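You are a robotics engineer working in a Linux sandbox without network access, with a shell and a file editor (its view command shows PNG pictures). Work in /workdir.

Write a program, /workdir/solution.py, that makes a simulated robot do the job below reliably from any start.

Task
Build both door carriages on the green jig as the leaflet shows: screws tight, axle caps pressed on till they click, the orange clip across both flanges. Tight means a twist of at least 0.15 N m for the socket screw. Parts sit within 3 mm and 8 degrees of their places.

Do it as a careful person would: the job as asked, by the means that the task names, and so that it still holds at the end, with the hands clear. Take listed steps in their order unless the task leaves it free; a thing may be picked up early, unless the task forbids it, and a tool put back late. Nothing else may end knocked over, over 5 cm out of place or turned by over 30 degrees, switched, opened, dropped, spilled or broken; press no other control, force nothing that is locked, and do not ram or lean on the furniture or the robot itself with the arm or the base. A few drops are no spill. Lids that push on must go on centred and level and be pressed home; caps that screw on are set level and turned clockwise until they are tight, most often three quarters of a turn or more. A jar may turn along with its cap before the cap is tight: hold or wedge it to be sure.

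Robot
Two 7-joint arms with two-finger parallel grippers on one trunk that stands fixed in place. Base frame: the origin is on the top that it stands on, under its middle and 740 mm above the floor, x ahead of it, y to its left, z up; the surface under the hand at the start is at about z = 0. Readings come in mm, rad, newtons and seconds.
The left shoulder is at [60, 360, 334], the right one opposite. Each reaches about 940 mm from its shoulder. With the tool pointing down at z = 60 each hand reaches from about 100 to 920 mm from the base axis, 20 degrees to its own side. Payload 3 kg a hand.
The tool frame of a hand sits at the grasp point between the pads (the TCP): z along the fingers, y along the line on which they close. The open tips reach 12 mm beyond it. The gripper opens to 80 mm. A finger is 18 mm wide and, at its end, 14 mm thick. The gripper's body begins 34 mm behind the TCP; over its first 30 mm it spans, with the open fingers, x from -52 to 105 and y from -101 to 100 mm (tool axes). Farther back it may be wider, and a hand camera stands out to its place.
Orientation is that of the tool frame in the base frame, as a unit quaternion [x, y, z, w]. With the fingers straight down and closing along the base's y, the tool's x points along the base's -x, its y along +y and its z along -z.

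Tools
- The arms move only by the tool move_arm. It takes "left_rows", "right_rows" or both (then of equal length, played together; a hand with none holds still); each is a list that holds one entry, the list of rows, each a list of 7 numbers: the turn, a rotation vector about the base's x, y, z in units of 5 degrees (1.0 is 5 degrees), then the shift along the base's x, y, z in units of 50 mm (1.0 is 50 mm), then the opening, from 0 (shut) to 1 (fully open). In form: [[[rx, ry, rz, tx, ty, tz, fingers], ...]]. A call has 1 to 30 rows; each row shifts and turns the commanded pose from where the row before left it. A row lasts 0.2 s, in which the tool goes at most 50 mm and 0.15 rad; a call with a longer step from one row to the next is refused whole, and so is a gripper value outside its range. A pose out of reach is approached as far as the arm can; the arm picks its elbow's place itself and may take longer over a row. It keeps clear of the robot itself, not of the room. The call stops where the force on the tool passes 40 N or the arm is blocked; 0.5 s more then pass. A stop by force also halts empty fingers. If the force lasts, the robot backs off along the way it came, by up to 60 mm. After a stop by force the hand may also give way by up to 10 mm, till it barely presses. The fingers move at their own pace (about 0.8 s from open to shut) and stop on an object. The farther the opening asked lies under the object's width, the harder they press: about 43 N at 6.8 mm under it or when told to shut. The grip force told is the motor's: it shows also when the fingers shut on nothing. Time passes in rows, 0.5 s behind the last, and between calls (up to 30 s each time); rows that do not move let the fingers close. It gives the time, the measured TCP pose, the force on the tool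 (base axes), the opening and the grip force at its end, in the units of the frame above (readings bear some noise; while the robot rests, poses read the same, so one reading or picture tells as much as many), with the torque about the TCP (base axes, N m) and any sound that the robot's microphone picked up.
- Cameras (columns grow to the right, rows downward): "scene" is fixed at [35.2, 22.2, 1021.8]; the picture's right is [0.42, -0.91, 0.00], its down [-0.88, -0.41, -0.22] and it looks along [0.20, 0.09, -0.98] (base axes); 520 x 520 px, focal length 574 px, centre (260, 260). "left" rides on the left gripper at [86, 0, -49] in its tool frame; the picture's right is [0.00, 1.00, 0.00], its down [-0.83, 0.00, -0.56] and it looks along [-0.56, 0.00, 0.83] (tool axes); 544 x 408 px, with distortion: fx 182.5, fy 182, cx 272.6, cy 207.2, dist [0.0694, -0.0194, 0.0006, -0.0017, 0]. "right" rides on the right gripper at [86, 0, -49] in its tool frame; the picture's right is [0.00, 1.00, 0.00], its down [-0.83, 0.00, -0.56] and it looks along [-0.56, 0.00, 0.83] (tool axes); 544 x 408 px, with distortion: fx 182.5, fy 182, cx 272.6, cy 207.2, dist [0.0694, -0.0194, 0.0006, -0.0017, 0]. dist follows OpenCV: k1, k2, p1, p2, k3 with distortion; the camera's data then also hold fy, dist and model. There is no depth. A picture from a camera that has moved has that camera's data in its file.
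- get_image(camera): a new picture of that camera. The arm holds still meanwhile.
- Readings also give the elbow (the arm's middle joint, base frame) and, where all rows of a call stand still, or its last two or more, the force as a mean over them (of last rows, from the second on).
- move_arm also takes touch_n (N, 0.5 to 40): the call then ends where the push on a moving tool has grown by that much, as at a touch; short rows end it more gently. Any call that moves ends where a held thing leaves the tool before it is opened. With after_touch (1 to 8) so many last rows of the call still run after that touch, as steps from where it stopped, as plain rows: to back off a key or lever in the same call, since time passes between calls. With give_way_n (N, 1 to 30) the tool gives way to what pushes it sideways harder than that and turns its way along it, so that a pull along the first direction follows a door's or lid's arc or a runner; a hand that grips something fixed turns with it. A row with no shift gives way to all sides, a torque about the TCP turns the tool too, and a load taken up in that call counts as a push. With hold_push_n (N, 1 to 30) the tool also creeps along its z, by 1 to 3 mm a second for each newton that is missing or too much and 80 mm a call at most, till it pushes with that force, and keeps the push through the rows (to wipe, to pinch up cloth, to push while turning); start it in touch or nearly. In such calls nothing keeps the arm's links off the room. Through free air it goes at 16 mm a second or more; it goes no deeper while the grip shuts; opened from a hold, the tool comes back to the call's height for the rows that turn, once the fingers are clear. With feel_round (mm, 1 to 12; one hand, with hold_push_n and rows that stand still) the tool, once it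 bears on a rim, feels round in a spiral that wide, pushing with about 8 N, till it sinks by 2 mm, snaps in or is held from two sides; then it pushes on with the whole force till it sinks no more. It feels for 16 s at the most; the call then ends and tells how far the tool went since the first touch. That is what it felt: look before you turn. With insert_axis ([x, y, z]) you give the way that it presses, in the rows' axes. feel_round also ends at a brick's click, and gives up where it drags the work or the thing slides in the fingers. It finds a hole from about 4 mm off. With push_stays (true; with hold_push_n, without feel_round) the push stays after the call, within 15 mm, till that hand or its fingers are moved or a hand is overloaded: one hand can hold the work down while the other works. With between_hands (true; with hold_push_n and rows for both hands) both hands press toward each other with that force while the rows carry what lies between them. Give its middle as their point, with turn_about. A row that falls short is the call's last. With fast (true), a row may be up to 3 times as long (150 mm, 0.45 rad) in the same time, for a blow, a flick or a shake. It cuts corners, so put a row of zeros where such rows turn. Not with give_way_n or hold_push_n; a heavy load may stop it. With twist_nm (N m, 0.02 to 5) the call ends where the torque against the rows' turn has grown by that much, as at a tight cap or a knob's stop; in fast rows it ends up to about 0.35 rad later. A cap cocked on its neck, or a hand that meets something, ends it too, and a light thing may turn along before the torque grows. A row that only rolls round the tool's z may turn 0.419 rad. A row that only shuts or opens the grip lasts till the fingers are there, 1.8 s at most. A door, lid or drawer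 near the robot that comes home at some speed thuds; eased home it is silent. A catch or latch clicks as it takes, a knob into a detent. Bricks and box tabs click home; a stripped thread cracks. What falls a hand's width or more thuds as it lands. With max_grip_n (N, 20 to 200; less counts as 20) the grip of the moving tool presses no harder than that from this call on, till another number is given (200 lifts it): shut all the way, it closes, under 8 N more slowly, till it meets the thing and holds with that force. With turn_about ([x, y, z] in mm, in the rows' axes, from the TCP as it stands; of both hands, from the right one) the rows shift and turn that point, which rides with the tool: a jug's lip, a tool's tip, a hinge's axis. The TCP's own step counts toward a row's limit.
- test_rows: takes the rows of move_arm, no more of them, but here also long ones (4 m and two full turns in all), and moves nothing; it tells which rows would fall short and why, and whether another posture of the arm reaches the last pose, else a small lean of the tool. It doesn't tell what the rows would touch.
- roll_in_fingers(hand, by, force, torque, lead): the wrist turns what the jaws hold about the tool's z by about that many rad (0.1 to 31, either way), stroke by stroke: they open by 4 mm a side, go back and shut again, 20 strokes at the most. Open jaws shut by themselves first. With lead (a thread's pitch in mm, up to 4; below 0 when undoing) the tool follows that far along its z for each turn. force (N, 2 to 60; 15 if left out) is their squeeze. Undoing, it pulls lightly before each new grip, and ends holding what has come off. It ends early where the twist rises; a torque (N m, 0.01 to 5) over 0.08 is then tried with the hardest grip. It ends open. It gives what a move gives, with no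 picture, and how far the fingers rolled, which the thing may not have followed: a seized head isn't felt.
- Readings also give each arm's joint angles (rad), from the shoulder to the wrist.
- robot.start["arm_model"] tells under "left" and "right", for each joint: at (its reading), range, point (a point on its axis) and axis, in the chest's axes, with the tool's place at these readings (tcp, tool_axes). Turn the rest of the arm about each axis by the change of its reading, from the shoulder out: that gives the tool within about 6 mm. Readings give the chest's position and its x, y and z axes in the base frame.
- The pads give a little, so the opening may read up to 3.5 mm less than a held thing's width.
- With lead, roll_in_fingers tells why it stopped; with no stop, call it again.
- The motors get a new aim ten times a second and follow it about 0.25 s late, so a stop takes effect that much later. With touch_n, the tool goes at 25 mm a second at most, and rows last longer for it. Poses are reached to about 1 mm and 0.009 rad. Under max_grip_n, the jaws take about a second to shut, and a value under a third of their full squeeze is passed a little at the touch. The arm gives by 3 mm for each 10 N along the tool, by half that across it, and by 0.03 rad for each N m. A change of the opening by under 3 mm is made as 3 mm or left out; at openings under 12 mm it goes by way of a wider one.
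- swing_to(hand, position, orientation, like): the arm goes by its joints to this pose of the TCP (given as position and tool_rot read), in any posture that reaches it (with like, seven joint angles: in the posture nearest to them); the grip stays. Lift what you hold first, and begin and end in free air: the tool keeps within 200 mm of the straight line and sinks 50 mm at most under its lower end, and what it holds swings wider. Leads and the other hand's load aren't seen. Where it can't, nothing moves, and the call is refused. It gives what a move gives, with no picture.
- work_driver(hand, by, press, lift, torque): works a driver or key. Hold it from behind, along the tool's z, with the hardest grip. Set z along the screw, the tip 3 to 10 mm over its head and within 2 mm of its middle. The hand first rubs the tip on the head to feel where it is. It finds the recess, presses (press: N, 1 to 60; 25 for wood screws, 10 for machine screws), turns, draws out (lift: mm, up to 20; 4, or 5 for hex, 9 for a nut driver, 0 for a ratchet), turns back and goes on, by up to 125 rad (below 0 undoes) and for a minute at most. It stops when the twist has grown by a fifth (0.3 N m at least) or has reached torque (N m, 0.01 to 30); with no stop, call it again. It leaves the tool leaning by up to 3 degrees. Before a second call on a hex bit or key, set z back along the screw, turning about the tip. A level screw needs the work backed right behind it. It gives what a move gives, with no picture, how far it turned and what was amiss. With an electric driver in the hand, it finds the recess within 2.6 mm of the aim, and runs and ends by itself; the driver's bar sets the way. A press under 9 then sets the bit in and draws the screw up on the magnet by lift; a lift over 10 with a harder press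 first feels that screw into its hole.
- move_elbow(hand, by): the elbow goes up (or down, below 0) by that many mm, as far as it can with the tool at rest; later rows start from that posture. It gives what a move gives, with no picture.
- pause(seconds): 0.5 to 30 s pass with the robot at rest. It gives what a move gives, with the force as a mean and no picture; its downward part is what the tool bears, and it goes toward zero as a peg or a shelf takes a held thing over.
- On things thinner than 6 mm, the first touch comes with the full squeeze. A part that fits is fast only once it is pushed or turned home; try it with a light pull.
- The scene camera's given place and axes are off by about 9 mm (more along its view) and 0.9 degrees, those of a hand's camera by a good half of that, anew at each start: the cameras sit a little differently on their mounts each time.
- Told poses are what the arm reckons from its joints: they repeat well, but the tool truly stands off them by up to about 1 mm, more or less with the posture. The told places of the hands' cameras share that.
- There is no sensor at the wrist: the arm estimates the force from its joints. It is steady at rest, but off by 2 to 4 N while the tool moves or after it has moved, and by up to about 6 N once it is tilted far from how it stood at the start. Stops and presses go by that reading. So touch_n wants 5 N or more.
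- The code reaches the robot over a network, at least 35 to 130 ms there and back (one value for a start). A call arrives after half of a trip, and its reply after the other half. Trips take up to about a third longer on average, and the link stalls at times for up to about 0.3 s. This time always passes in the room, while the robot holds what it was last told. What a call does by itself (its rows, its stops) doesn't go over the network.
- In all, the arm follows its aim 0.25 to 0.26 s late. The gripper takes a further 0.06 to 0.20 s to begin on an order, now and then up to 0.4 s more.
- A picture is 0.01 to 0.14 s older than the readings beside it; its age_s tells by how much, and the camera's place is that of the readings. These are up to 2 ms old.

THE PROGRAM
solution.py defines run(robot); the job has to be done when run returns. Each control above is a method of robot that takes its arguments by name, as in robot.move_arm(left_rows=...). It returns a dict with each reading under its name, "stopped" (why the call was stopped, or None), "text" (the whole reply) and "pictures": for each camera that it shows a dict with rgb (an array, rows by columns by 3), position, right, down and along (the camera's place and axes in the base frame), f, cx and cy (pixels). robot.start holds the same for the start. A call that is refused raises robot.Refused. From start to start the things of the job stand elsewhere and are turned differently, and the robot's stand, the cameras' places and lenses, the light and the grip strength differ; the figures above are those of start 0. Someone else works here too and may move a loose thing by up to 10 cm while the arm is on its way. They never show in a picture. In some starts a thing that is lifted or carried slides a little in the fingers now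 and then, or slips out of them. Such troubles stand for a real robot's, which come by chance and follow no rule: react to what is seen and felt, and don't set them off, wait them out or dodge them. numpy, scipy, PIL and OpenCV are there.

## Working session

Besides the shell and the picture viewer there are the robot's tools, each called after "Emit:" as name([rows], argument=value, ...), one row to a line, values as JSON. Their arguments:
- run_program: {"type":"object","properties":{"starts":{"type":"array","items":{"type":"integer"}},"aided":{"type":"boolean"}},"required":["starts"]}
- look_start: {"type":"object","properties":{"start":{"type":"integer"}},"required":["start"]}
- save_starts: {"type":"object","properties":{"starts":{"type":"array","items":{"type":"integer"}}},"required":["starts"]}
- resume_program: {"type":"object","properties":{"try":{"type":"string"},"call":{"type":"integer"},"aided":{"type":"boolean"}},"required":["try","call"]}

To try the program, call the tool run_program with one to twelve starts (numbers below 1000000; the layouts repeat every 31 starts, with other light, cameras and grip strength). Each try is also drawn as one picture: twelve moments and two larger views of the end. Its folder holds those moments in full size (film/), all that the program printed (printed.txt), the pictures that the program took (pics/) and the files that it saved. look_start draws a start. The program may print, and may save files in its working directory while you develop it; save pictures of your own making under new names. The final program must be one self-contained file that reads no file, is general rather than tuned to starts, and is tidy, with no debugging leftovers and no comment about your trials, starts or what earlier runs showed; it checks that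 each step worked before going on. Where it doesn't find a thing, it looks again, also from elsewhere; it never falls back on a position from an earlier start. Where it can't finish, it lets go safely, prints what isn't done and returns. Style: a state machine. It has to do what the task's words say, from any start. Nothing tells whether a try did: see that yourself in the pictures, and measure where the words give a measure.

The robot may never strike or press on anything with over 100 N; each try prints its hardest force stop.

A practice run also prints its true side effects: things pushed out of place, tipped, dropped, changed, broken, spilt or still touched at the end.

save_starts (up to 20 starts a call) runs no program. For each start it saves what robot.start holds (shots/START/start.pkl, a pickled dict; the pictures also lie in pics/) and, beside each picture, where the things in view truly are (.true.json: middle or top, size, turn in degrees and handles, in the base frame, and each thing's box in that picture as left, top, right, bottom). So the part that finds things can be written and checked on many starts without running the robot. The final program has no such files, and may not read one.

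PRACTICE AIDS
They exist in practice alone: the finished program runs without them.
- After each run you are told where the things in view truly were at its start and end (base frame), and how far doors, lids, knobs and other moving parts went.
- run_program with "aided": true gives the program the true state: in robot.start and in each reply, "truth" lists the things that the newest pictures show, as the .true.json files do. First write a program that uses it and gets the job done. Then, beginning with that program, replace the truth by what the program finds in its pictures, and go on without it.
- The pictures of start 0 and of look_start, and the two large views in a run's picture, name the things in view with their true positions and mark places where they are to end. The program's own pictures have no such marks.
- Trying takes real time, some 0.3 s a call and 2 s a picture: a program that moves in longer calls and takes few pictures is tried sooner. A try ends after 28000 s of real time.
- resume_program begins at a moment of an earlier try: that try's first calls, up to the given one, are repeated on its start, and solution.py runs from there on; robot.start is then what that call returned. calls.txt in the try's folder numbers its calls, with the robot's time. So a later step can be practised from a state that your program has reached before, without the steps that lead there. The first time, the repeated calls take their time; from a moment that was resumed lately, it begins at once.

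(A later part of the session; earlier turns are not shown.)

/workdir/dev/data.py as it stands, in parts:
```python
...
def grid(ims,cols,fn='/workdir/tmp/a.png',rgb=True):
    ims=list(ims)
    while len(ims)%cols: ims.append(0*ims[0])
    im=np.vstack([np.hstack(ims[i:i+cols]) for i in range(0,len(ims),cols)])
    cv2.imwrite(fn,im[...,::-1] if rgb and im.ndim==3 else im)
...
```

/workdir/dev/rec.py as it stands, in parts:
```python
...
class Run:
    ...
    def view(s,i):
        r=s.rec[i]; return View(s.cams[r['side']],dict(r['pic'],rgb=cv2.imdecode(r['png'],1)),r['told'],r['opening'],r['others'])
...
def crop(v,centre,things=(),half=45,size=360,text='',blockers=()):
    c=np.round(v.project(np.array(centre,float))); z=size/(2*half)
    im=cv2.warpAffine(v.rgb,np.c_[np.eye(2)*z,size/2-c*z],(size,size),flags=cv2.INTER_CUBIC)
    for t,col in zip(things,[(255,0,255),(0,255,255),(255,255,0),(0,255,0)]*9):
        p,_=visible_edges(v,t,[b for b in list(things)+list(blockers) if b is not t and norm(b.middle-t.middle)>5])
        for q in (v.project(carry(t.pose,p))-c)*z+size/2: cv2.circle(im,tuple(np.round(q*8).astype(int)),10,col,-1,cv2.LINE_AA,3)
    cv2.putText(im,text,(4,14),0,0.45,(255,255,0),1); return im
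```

```bash
cd /workdir; cat > tmp/v.py <<'E'
import sys; sys.path.insert(0,'/workdir/dev')
from rec import *
R=Run('061_start320'); ims=[]
for i in (55,56,57,58,59,60,61,62):
    v=R.view(i); c=[310,55,50] if i>55 else [410,-220,8]
    ims.append(crop(v,c,half=50,size=380,text=f"{i} #{R.rec[i]['n']} {R.rec[i]['state']}"))
grid(ims,4)
E
python tmp/v.py; grep -n "def grid" -A8 dev/data.py; dev/lg.sh 061_start320 238 300 | head -80; cat src/40_sight.py
```

```text
12:def grid(ims,cols,fn='/workdir/tmp/a.png',rgb=True):
13-    ims=list(ims)
14-    while len(ims)%cols: ims.append(0*ims[0])
15-    im=np.vstack([np.hstack(ims[i:i+cols]) for i in range(0,len(ims),cols)])
16-    cv2.imwrite(fn,im[...,::-1] if rgb and im.ndim==3 else im)
17-def views_of(S,L,cams=None):
18-    cams=cams or {s:S.Camera() for s in('right','left')}
19-    V=[]
20-    for h,o,r in L:
 #238 368.2 l n=5  at [309.4,55.9,102.1] F[3,1.3,-0.5] op 20.0  
== CHOOSE screw in the left bracket #238
== TIGHTEN screw in the left bracket #238
 #239 373.3 l n=22  at [309.9,55.2,87.3] F[1.1,0.9,0] op 20.0 T[-0.17,09,0.14] g0.0 
 #240 look l [61]
 refit screw ['SETTLED'] moved [-1.1,-0.7,0] turn [0,0,0] sup 0.21 out 0.09 fill 0.32 -> [308.4,54.3,35] -89.1 TRUE d=[8.6,6.7,6] yaw=50.0 tilt=71
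 #241 375.4 l n=7  at [310.1,55.3,66.3] F[0.9,1.7,2.2] op 20.0 T[-0.3,-0.16,0.3] g0.0 
 #242 376.7 l n=4 {'touch_n': 9} at [309.9,55.3,52.2] F[1.3,0.6,2.1] op 20.0 T[-0.25,03,0.23] g0.1 
 #243 377.9 l n=1  at [309.8,55.2,52.2] F[1.6,0.7,2.3] op 5.0 T[-0.22,0.05,0.17] g20.2 
 !! TROUBLE the fingers did not close on the screw
== RECOVER screw in the left bracket #243
 #244 378.9 l n=1  at [309.8,55.2,52.7] F[1.6,0.4,2.1] op 20.0  
 #245 380.4 l n=5  at [309.7,55.2,102.3] F[1.9,1.4,-0.4] op 20.0  
== CHOOSE screw in the left bracket #245
== TIGHTEN screw in the left bracket #245
 #246 382.5 l n=7  at [309.9,55.3,87.8] F[1,0.9,2.1] op 20.0 T[-0.14,06,0.2] g0.0 
 #247 look l [62]
 refit screw ['SETTLED'] moved [-0.5,-0.3,0] turn [0,0,0] sup 0.24 out 0.12 fill 0.31 -> [309,54.7,35] -89.1 TRUE d=[8,5.3,6] yaw=74.0 tilt=72
 #248 384.5 l n=7  at [309.4,54.4,66.2] F[1.8,0.9,1.8] op 20.0 T[-0.16,0.17,0.3] g0.1 
 #249 385.5 l n=2  at [309.8,55.6,66.1] F[1.4,0.3,2] op 20.0 T[08,0.1,0.28] g0.1 
 #250 386.5 l n=2  at [310.7,55.3,65.9] F[1.2,0.2,1.7] op 20.0 T[-0.14,0.21,0.22] g0.0 
 #251 387.8 l n=4 {'touch_n': 9} at [309.2,55.6,53] F[1.7,-0.1,1.9] op 20.0 T[0.06,09,0.17] g0.0 
 #252 389.0 l n=1  at [309.3,55.5,53.4] F[1.6,0,3.4] op 4.2 T[0,04,0.14] g20.1 
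 !! TROUBLE the fingers did not close on the screw
== RECOVER screw in the left bracket #252
 #253 390.0 l n=1  at [309.2,55.7,52.2] F[2,0.2,1.9] op 20.2  
 #254 391.5 l n=5  at [309.7,55.3,102.5] F[1.5,0.6,0.2] op 20.2  
== CHOOSE screw in the left bracket #254
== TIGHTEN screw in the left bracket #254
 #255 397.8 l n=28  at [310.5,55.6,89.2] F[0.8,0.7,-0.1] op 20.2 T[-0.19,0.05,0.14] g0.1 
 #256 399.2 l n=4  at [310,55.3,86.6] F[0.7,0.7,0.7] op 20.2 T[-0.17,09,0.3] g0.1 
 #257 look l [63]
 refit screw ['SETTLED'] moved [0.4,0.2,0] turn [0,0,0] sup 0.17 out 0.06 fill 0.17 -> [309.8,55.2,35] -89.1 TRUE d=[7.2,5.8,6] yaw=78.0 tilt=72
 #258 401.3 l n=7  at [309.5,55.3,66.5] F[0.1,0.1,0.4] op 20.2 T[0.04,-0.22,0.25] g0.0 
 #259 402.2 l n=2  at [310.7,55.1,66.1] F[0.3,0.4,-0.1] op 20.2 T[0.08,-0.14,0.22] g0.1 
 #260 403.2 l n=2  at [309.5,55.3,66.3] F[0.8,-0.1,0.3] op 20.2 T[0.17,06,0.13] g0.0 
 #261 404.6 l n=4 {'touch_n': 9} at [310.3,55,52.3] F[1.6,0,2] op 20.2 T[-0.16,0.12,0.09] g0.1 
 #262 406.1 l n=1  at [310.2,55.1,52.4] F[1.4,0.2,2.6] op 4.8 T[-0.17,0.07,0] g20.1 
 !! TROUBLE the fingers did not close on the screw
== RECOVER screw in the left bracket #262
 #263 407.1 l n=1  at [310.2,55.1,52.3] F[1.5,0.2,2] op 19.8  
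 #264 408.7 l n=5  at [310.1,56.1,101.7] F[1.7,-0.8,0] op 19.8  
== CHOOSE screw in the left bracket #264
== TIGHTEN screw in the left bracket #264
 #265 410.7 l n=7  at [310.1,54.5,87.9] F[0.1,0.2,0.4] op 19.8 T[01,-0.18,0.11] g0.1 
 #266 look l [64]
 refit screw ['SETTLED'] moved [-0.8,0.2,0] turn [0,0,0] sup 0.12 out 0.05 fill 0.10 -> [308.7,55.2,35] -89.1 TRUE d=[8.3,4.8,6] yaw=53.0 tilt=71
 #267 412.8 l n=7  at [310.5,55.4,66.1] F[0.4,0.2,1.3] op 19.8 T[0.04,02,0.35] g0.1 
 #268 413.8 l n=2  at [310.5,55.4,66.2] F[0.5,0.2,1.2] op 19.8 T[0.03,0.01,0.35] g0.1 
 #269 414.7 l n=2  at [309.1,54.9,67] F[0.8,0.7,0.8] op 19.8 T[02,-0.13,0.17] g0.1 
 #270 416.1 l n=4 {'touch_n': 9} at [309.6,54.9,52.2] F[1.5,-0.3,1.2] op 19.8 T[04,-0.1,0.28] g0.1 
 #271 417.3 l n=1  at [309.6,54.9,52.2] F[1.7,-0.4,1.5] op 5.0 T[02,-0.1,0.28] g19.4 
 !! TROUBLE the fingers did not close on the screw
== RECOVER screw in the left bracket #271
 #272 418.4 l n=1  at [309.6,54.9,52.2] F[1.5,-0.4,1.2] op 19.9  
 #273 420.0 l n=5  at [310.1,55.3,101.8] F[2.2,-0.3,0.4] op 19.9  
== CHOOSE screw in the left bracket #273
== TIGHTEN screw in the left bracket #273
 #274 425.1 l n=22  at [310,55.3,87.6] F[1.5,0.1,1.9] op 19.9 T[02,0.07,0.16] g0.2 
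 #275 look l [65]
 refit screw ['SETTLED'] moved [-0.5,-0.1,0] turn [0,0,0] sup 0.21 out 0.11 fill 0.32 -> [308.9,55,35] -89.1 TRUE d=[8.1,5,5] yaw=52.0 tilt=70
 #276 427.1 l n=7  at [309.7,55.2,65.6] F[2,-1,0.3] op 19.9 T[0.19,05,0.1] g0.0 
 #277 428.5 l n=4 {'touch_n': 9} at [309.2,55.7,52.4] F[2.3,-1.3,2.3] op 19.9 T[04,-0.14,0.09] g0.0 
 #278 429.7 l n=1  at [309.2,55.7,52.5] F[2.2,-1.3,2.4] op 4.8 T[04,-0.13,0.08] g19.9 
 !! TROUBLE the fingers did not close on the screw
== RECOVER screw in the left bracket #278
 #279 430.6 l n=1  at [309.2,55.7,52.5] F[2.4,-1.3,2.2] op 19.8  
 #280 432.2 l n=5  at [309.8,54.9,102.6] F[1.6,-0.3,2.4] op 19.8  
== CHOOSE screw in the left bracket #280
== TIGHTEN screw in the left bracket #280
 #281 434.3 l n=7  at [309.6,55.4,86.8] F[1.7,-0.4,0.5] op 19.8 T[08,0.08,0.33] g0.0 
 #282 look l [66]
 refit screw ['SETTLED'] moved [-1.3,0.2,0] turn [0,0,0] sup 0.25 out 0.08 fill 0.32 -> [308.2,55.2,35] -89.1 TRUE d=[8.8,5.8,5] yaw=53.0 tilt=70
 #283 436.3 l n=7  at [310,55.9,67.3] F[1,0.6,0.1] op 19.8 T[-0.18,-0.11,0.19] g0.0 
 #284 437.3 l n=2  at [309.5,54.9,65.9] F[0.9,1.1,-0.1] op 19.8 T[08,08,0.28] g0.0 
 #285 438.7 l n=4 {'touch_n': 9} at [309.6,55,52.3] F[0.8,0,1.1] op 19.8 T[-0.12,-0.18,0.15] g0.0 
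 #286 439.8 l n=1  at [309.6,55,52.3] F[0.8,0,1] op 5.0 T[-0.13,-0.18,0.15] g19.7 
 !! TROUBLE the fingers did not close on the screw
== RECOVER screw in the left bracket #286
 #287 440.8 l n=1  at [309.6,55,52.3] F[0.9,0.1,1] op 20.0  

# ----------------------------------------------------------------------------------------------- sight

ON_TOP = np.array([4.0, 4.0, 0.01, 1e-4, 1e-4, 0.15])      # play in mm and rad of a thing that rests on a level top
ANYHOW = np.array([4.0, 4.0, 4.0, 0.25, 0.25, 0.25])       # the same for a part that may lie in any way


def ramp(values, none, full):
    return np.clip((values - none) / (full - none), 0, 1)


def sort_colours(view):
    """For each colour of the job, how well each pixel fits it (0 to 1), judged against the bare table."""
    red, yellow = view.hues
    bare = (np.abs(red) < 0.06) & (np.abs(yellow) < 0.06) & (view.open > 0)
    light = view.smooth.max(2)
    light /= np.median(light[bare]) if bare.sum() > 3000 else 160
    blue, green = ramp(yellow, -0.3, -0.46), ramp(red - yellow, -0.1, -0.24) * ramp(red, -0.14, -0.3)
    crimson = ramp(0.35 * red - yellow, -0.02, 0.06)
    plain = (1 - blue) * (1 - green) * ramp(red, 0.45, 0.3)
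    return {'blue': blue, 'green': green, 'paper': ramp(red + yellow, -0.06, -0.16),
            'red': ramp(red, 0.18, 0.48) * crimson * ramp(light, 0.2, 0.3),
            'orange': ramp(red, 0.17, 0.31) * (1 - crimson) * ramp(light, 0.2, 0.3),
            'wood': ramp(red + yellow, 0.03, 0.1),
            'grey': ramp(red + yellow, -0.08, -0.24) * plain * ramp(light, 0.2, 0.35),
            'black': ramp(light, 0.55, 0.3) * np.maximum(plain, ramp(light, 0.2, 0.12))}


def cover(view, things, margin=0):
    """Mask of the pixels that the things take up, and of margin pixels around them."""
    mask = np.zeros_like(view.open)
    for thing in things:
        for solid in thing.kind.solids:
            points = carry(thing.pose, np.vstack([solid.corners, solid.edges(np.full(3, 1000.0))[0]]))
            points = points[view.depth(points) > 10]
            if len(points):
                view.paint(mask, points)
    return cv2.dilate(mask, np.ones((2 * margin + 1,) * 2))


class Window:
    """A square piece of a picture, scaled so that outlines of one kind of thing are cheap to try in it."""

    def __init__(self, view, kind, colour, usable, middle, slack):
        self.view, self.kind = view, kind
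        radius = 1.1 * norm(view.project(middle + kind.radius * ROUND) - view.project(middle)).max()
        self.scale = min(26 / radius, 2.0)
        self.rim = int(np.ceil(max(3, 2.5 * self.scale)))
        self.half, self.slack = int(radius * self.scale) + self.rim + 1, int(slack * self.scale) + 1
        self.centre = view.project(middle)
        warp = np.c_[np.eye(2) * self.scale, self.half + self.slack - self.centre * self.scale]
        size = (2 * (self.half + self.slack) + 1,) * 2
        self.known = cv2.warpAffine(np.float32(usable), warp, size)
        self.votes = cv2.warpAffine((2 * colour - 1) * usable, warp, size)

    def stencil(self, pose):
        """Weights that are positive inside the thing's outline and negative on a band around it."""
        inside = np.zeros((2 * self.half + 1,) * 2, np.uint8)
        pixels = (self.view.project(carry(pose, self.kind.corners)) - self.centre) * self.scale + self.half
        ends = np.cumsum([len(solid.corners) for solid in self.kind.solids])[:-1]
        for piece in np.split(np.round(pixels * 8).astype(np.int32), ends):
            cv2.fillConvexPoly(inside, cv2.convexHull(piece), 1, shift=3)
        band = cv2.dilate(inside, cv2.getStructuringElement(cv2.MORPH_ELLIPSE, (2 * self.rim + 1,) * 2)) - inside
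        return np.float32(inside / max(inside.sum(), 1) - band / max(band.sum(), 1)) / 2

    def scores(self, pose):
        """The score of the outline at each place in the window."""
        return cv2.matchTemplate(self.votes, self.stencil(pose), cv2.TM_CCORR)

    def places(self, points):
        """Rows and columns of those scores that have the middle of the window's thing at the points."""
        places = np.round((self.view.project(points) - self.centre) * self.scale).clip(-self.slack, self.slack)
        return tuple(places.astype(int).T[::-1] + self.slack)

    def slide(self, pose):
        """The best score of the outline anywhere in the window, and the pixel that the thing's middle is then at."""
        _, best, _, place = cv2.minMaxLoc(self.scores(pose))
        return best, self.view.project(carry(pose, self.kind.middle)) + (np.array(place) - self.slack) / self.scale

    def rate(self, pose):
        """How well the colour fills the outline and ends at it (1 at best), and the share of it that is in view."""
        stencil, inner = self.stencil(pose), slice(self.slack, -self.slack)
        shown = (np.abs(stencil) * self.known[inner, inner]).sum()
        return (stencil * self.votes[inner, inner]).sum() / max(shown, 0.2), shown


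ROUND = unit(np.array([way for way in itertools.product((-1, 0, 1), repeat=3) if any(way)], float))


def rate(view, thing, usable):
    return Window(view, thing.kind, view.colour(thing.kind.colour), usable, thing.middle, 0).rate(thing.pose)


def search(view, kind, colour, usable, spot, slack):
    """Poses, near the spot of the thing's middle, at which its outline best fits the colour; one for each half turn."""
    def posed(middle, yaw):
        pose = frame(yaw=yaw) @ kind.rest
        return shifted(pose, middle - carry(pose, kind.middle))

    window, period = Window(view, kind, colour, usable, spot, slack), 360 if kind is SCREW else kind.period
    yaws = np.arange(0, period, 15.0) if period else np.zeros(1)
    results = [window.slide(posed(spot, yaw)) for yaw in yaws]
    best = int(np.argmax([score for score, _ in results]))
    if results[best][0] < 0.3:
        return []
    middle = view.land(results[best][1], spot[2])[0]
    window = Window(view, kind, colour, usable, middle, 4 + slack / 6)
    poses = []
    for flip in (0, 180) if period == 360 else (0,):
        near = yaws[best] + flip + (np.arange(-16, 17, 4.0) if period else np.zeros(1))
        (_, pixel), yaw = max(((window.slide(posed(middle, yaw)), yaw) for yaw in near), key=lambda pair: pair[0][0])
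        poses.append(posed(view.land(pixel, spot[2])[0], yaw))
    return poses


def visible_edges(view, thing, blockers):
    """Points on the thing's edges that the view shows, and the edges' directions, in the thing's frame."""
    eye = carry(inverse(thing.pose), view.eye)
    pieces = [solid.edges(eye) for solid in thing.kind.solids] + thing.kind.rings
    points, tangents = (np.vstack(column) for column in zip(*pieces))
    world = carry(thing.pose, points)
    shown = view.shows(world) & ~thing.hides(world, view.eye)
    sight = unit(thing.middle - view.eye)
    for other in blockers:
        if norm(np.cross(other.middle - view.eye, sight)) < other.kind.radius + thing.kind.radius:
            shown &= ~other.hides(world, view.eye)
    return points[shown], tangents[shown]


def filling(view, thing, blockers):
    """The share of the thing's faces, just inside its edges, that shows its colour."""
    points, core = visible_edges(view, thing, blockers)[0], thing.kind.core
    inner = carry(thing.pose, core + 0.8 * (points - core))
    return view.sample(view.colour(thing.kind.colour), inner).mean() if len(points) else 0.0


def find_edges(view, pixels, normals, reach):
    """How far along each normal the nearest strong edge of the picture lies, and a weight for it."""
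    steps = np.arange(-reach - 0.75, reach + 0.76, 0.25)
    line = pixels[:, None] + steps[:, None] * normals[:, None]
    beside = normals[:, None, ::-1] * [-0.8, 0.8]
    profile = sum(cv2.remap(view.smooth, np.float32(line + beside * side), None, cv2.INTER_CUBIC) for side in BOTH) / 2
    slope, steps = norm(profile[:, 4:] - profile[:, :-4]), steps[2:-2]
    inner = slope[:, 1:-1]
    crests = inner * (inner >= slope[:, :-2]) * (inner >= slope[:, 2:])
    best, every = np.argmax(np.sqrt(crests) * np.exp(-0.7 * (steps[1:-1] / reach) ** 2), 1), np.arange(len(pixels))
    offsets = steps[best + 1] + 0.25 * peak(*(slope[every, best + k] for k in range(3))).clip(-1, 1)
    shade = np.maximum(170 / (profile.mean((1, 2)) + 60), 1)
    return offsets, ramp(crests[every, best] * shade, 6, 26)


def find_outline(view, thing, pixels, normals, reach):
    """How far along each normal the thing's colour ends, and a weight that is 0 off its outline."""
    def read(image, steps):
        return cv2.remap(image, np.float32(pixels[:, None] + steps[:, None] * normals[:, None]), None, cv2.INTER_LINEAR)

    steps = np.arange(-reach - 1.5, reach + 1.51, 0.25)
    outward = np.round(read(np.float32(cover(view, [thing])), np.array([-1.8, 1.8])) @ [1, -1])
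    sums = np.cumsum(read(2 * view.colour(thing.kind.colour) - 1, steps) * outward[:, None], 1)
    best, top = np.argmax(sums - 0.05 * np.abs(steps), 1), sums.max(1)
    return steps[best] + 0.125, ramp(np.minimum(top, top - sums[:, -1]), 0.5, 4)


def fit_edges(thing, views, play, blockers=(), axes=np.eye(3), rough=(), fine=(2.5, 1.5, 1.5)):
    """Moves the thing, within its play along and about the axes, until its edges lie on those in the views.

    It looks for the outline of its colour within the rough reaches (pixels), then for all its edges within the
    fine ones.  Gives the pose and the share of the edges that the pictures bear out.
    """
    pose, moved, support = thing.pose, np.zeros(6), 0.0
    for stage, reach in enumerate([*rough, *fine]):
        if stage in (0, len(rough)):
            seen = [(view, *visible_edges(view, Thing(thing.kind, pose), blockers)) for view in views]
            seen = [entry for entry in seen if len(entry[1]) > 5]
        if not seen:
            return pose, 0.0
        middle, rows = carry(pose, thing.kind.middle), []
        for view, points, tangents in seen:
            world = carry(pose, points)
            ways = np.stack([tangents @ pose[:3, :3].T, *(np.broadcast_to(axis, world.shape) for axis in axes.T),
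                             *(np.cross(axis, world - middle) for axis in axes.T)])
            pixels = view.project(world)
            flow = (view.project(world + 1e-3 * ways) - pixels) / 1e-3
            normals = unit(flow[0])[:, ::-1] * [-1, 1]
            found = (find_outline(view, Thing(thing.kind, pose), pixels, normals, reach) if stage < len(rough)
                     else find_edges(view, pixels, normals, reach))
            rows.append(((flow[1:] * normals).sum(2).T, *found))
        slopes, offsets, strengths = (np.concatenate(column) for column in zip(*rows))
        step = np.zeros(6)
        for _ in range(4):
            weights = strengths / (1 + ((offsets - slopes @ step) / (0.35 * reach)) ** 2)
            step = np.linalg.solve((slopes.T * weights) @ slopes + np.diag(play ** -2.0),
                                   (slopes.T * weights) @ offsets - moved / play ** 2)
        turn = Rotation.from_rotvec(axes @ step[3:]).as_matrix()
        pose, moved = rigid(middle + axes @ step[:3] - turn @ middle, turn) @ pose, moved + step
        support = np.mean(strengths * np.exp(-((offsets - slopes @ step) / 0.8) ** 2))
    return pose, support


@dataclass
class Sighting:
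    thing: Thing
    outline: float                              # how well the colour fits the outline
    shown: float                                # the share of the outline that is in view
    support: float                              # the share of the edges that the picture bears out
    fill: float = 1.0                           # the share of the faces that show the colour

    @property
    def score(self):
        return self.outline + self.support

    @property
    def sound(self):
        return self.outline > 0.5 and self.shown > 0.55 and self.score > 0.9 and self.thing.doubt < 15


def blobs(mask):
    """The pixels of each patch of a mask."""
    _, labels, stats, _ = cv2.connectedComponentsWithStats(mask)
    return [np.argwhere(labels == label)[:, ::-1] for label in 1 + np.flatnonzero(stats[1:, cv2.CC_STAT_AREA] > 12)]


def blob_spot(view, kind, pixels, ground, least):
    """Where the middle of a thing that shows at these pixels would be; None if they cannot show such a thing."""
    spot = view.land(pixels.mean(0), ground(view, pixels.mean(0)) + carry(kind.rest, kind.middle)[2])[0]
    reach = norm(spot - view.eye)
    area = np.prod(np.sort(kind.size)[1:]) * (view.lens[0, 0] / max(view.depth(spot), 1)) ** 2
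    return spot if reach < 470 and view.eye[2] - spot[2] > 0.33 * reach and least < len(pixels) / area < 5 else None


def spot_things(view, kind, usable, ground, blockers=()):
    """All things of a kind that the view shows lying in their usual way."""
    colour, usable, found = view.colour(kind.colour), usable.copy(), []
    for pixels in blobs(cv2.morphologyEx(np.uint8(colour > 0.5) & usable, cv2.MORPH_CLOSE, np.ones((3, 3)))):
        for _ in range(3):
            best, floor, spot = None, ground(view, pixels.mean(0)), blob_spot(view, kind, pixels, ground, 0.15)
            if spot is None:
                break
            for pose in search(view, kind, colour, usable, spot, np.ptp(pixels, axis=0).max() / 2.5):
                pose, support = fit_edges(Thing(kind, pose), [view], ON_TOP, blockers, rough=(8, 4))
                outline, shown = rate(view, Thing(kind, pose), usable)
                thing = Thing(kind, pose, (norm(spot - view.eye) / 200 / max(shown * min(2 * support, 1), 0.1)) ** 2)
                if ground(view, view.project(thing.middle)) == floor and (not best or outline + support > best.score):
                    best = Sighting(thing, outline, shown, support)
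            if best is None or best.outline < 0.3 or best.shown < 0.4:
                break
            found.append(best)
            usable &= 1 - cover(view, [best.thing], 1)
            pixels = pixels[usable[pixels[:, 1], pixels[:, 0]] > 0]
            if len(pixels) < 12:
                break
    return found


def rank_turns(kind, sights, middle, reach, step):
    """For turns of all sorts, the pose near the middle whose outline best fits the colour; the best first."""
    grid = middle + np.stack(np.meshgrid(*[np.arange(-reach, reach + 0.1, step)] * 3), -1).reshape(-1, 3)
    grid = grid[grid[:, 2] > 0.3 * kind.size.min()]
    windows = [Window(view, kind, colour, usable, middle, 1.6 * reach * view.lens[0, 0] / norm(middle - view.eye))
               for view, colour, usable in sights]
    places, found = [window.places(grid) for window in windows], []
    pitches = range(0, 61, 15) if kind is BRACKET else range(0, 181, 30)
    for pitch, yaw, spin in itertools.product(pitches, range(0, 360, 15), range(0, kind.period or 1, 90)):
        if pitch % 180 or spin == 0 and yaw < max(kind.period, 1):
            turn = frame(yaw=yaw, pitch=pitch) @ frame(yaw=spin) @ frame(*-kind.middle)
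            scores = sum(window.scores(shifted(turn, middle))[place] for window, place in zip(windows, places))
            found.append((scores.max(), shifted(turn, grid[scores.argmax()])))
    return [pose for _, pose in sorted(found, key=lambda entry: -entry[0])]


def wrong_way_up(thing, views):
    """How far (0 to 1) the views fail to show a dark opening in the thing's underside, or show one on its top."""
    doubts = []
    for view in views if thing.kind.hollow else []:
        facing = unit(thing.middle - view.eye) @ thing.pose[:3, 2]
        face = thing.pose @ frame(z=thing.kind.size[2] * (facing < 0))
        inner, rim = (view.sample(view.smooth, carry(face, points))[:, 0].mean() + 5 for points in thing.kind.hollow)
        dark = ramp(1 - inner / rim, 0.05, 0.3)
        doubts.append(ramp(abs(facing), 0.1, 0.45) * (dark if facing < 0 else 1 - dark))
    return sum(doubts) / len(views)


def locate(kind, sights, spot, blockers):
    """A part that lies in any way near the spot, from sights (view, colour, usable pixels) of it from several sides."""
    def fitted(pose):
        pose, support = fit_edges(Thing(kind, pose), views, ANYHOW, blockers, rough=() if kind is WHEEL else (4,),
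                                  fine=(3, 2, 1.5, 1.5))
        thing = Thing(kind, pose)
        outline, shown = np.mean([Window(view, kind, colour, usable, thing.middle, 0).rate(pose)
                                  for view, colour, usable in sights], 0)
        return Sighting(thing, outline, shown, support * (1 - wrong_way_up(thing, views)))

    views, starts = [view for view, _, _ in sights], []
    rough = rank_turns(kind, sights, spot * [1, 1, 0] + 27 * UP, 27, 3)[0]
    axes, most = (slice(0, 3), 16) if kind.period else (slice(2, 3), 40)
    for pose in rank_turns(kind, sights, carry(rough, kind.middle), 6, 1.5):
        if len(starts) < most and all(np.abs(pose - other)[:3, axes].max() > 0.35 for other in starts):
            starts.append(pose)
    found = sorted(map(fitted, starts), key=lambda seen: -seen.score)[:3]
    if kind is not BRACKET:
        flips = [frame(*kind.middle, roll=roll) @ frame(*-kind.middle) for roll in (0, 90, 180, 270)]
        found += [fitted(seen.thing.pose @ flip) for seen in found for flip in flips]
    return max(found, key=lambda seen: seen.score)


def settled(thing, right=False):
    """A part with the way that it lies worked out: in its usual way on the table (or taken to fall so), or astray."""
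    kind, pose = thing.kind, thing.pose
    if kind is WHEEL and pose[2, 2] < 0:
        pose = pose @ frame(z=kind.size[2], roll=180)
    if not kind.period:
        pose = pose @ frame(yaw=np.degrees(np.arctan2(-pose[2, 1], -pose[2, 0])))
    floor = max(thing.skin[:, 2].min(), 0)
    if right or floor < 3 and pose[2, :3] @ kind.rest[2, :3] > np.cos(np.radians(12 if kind.radius < 20 else 4)):
        usual = frame(yaw=heading(pose @ inverse(kind.rest))) @ kind.rest
        return Thing(kind, shifted(usual, (thing.middle - carry(usual, kind.middle)) * [1, 1, 0]), 0.5)
    return Thing(kind, pose, astray=shifted(pose, [*-thing.middle[:2], -floor]))
```

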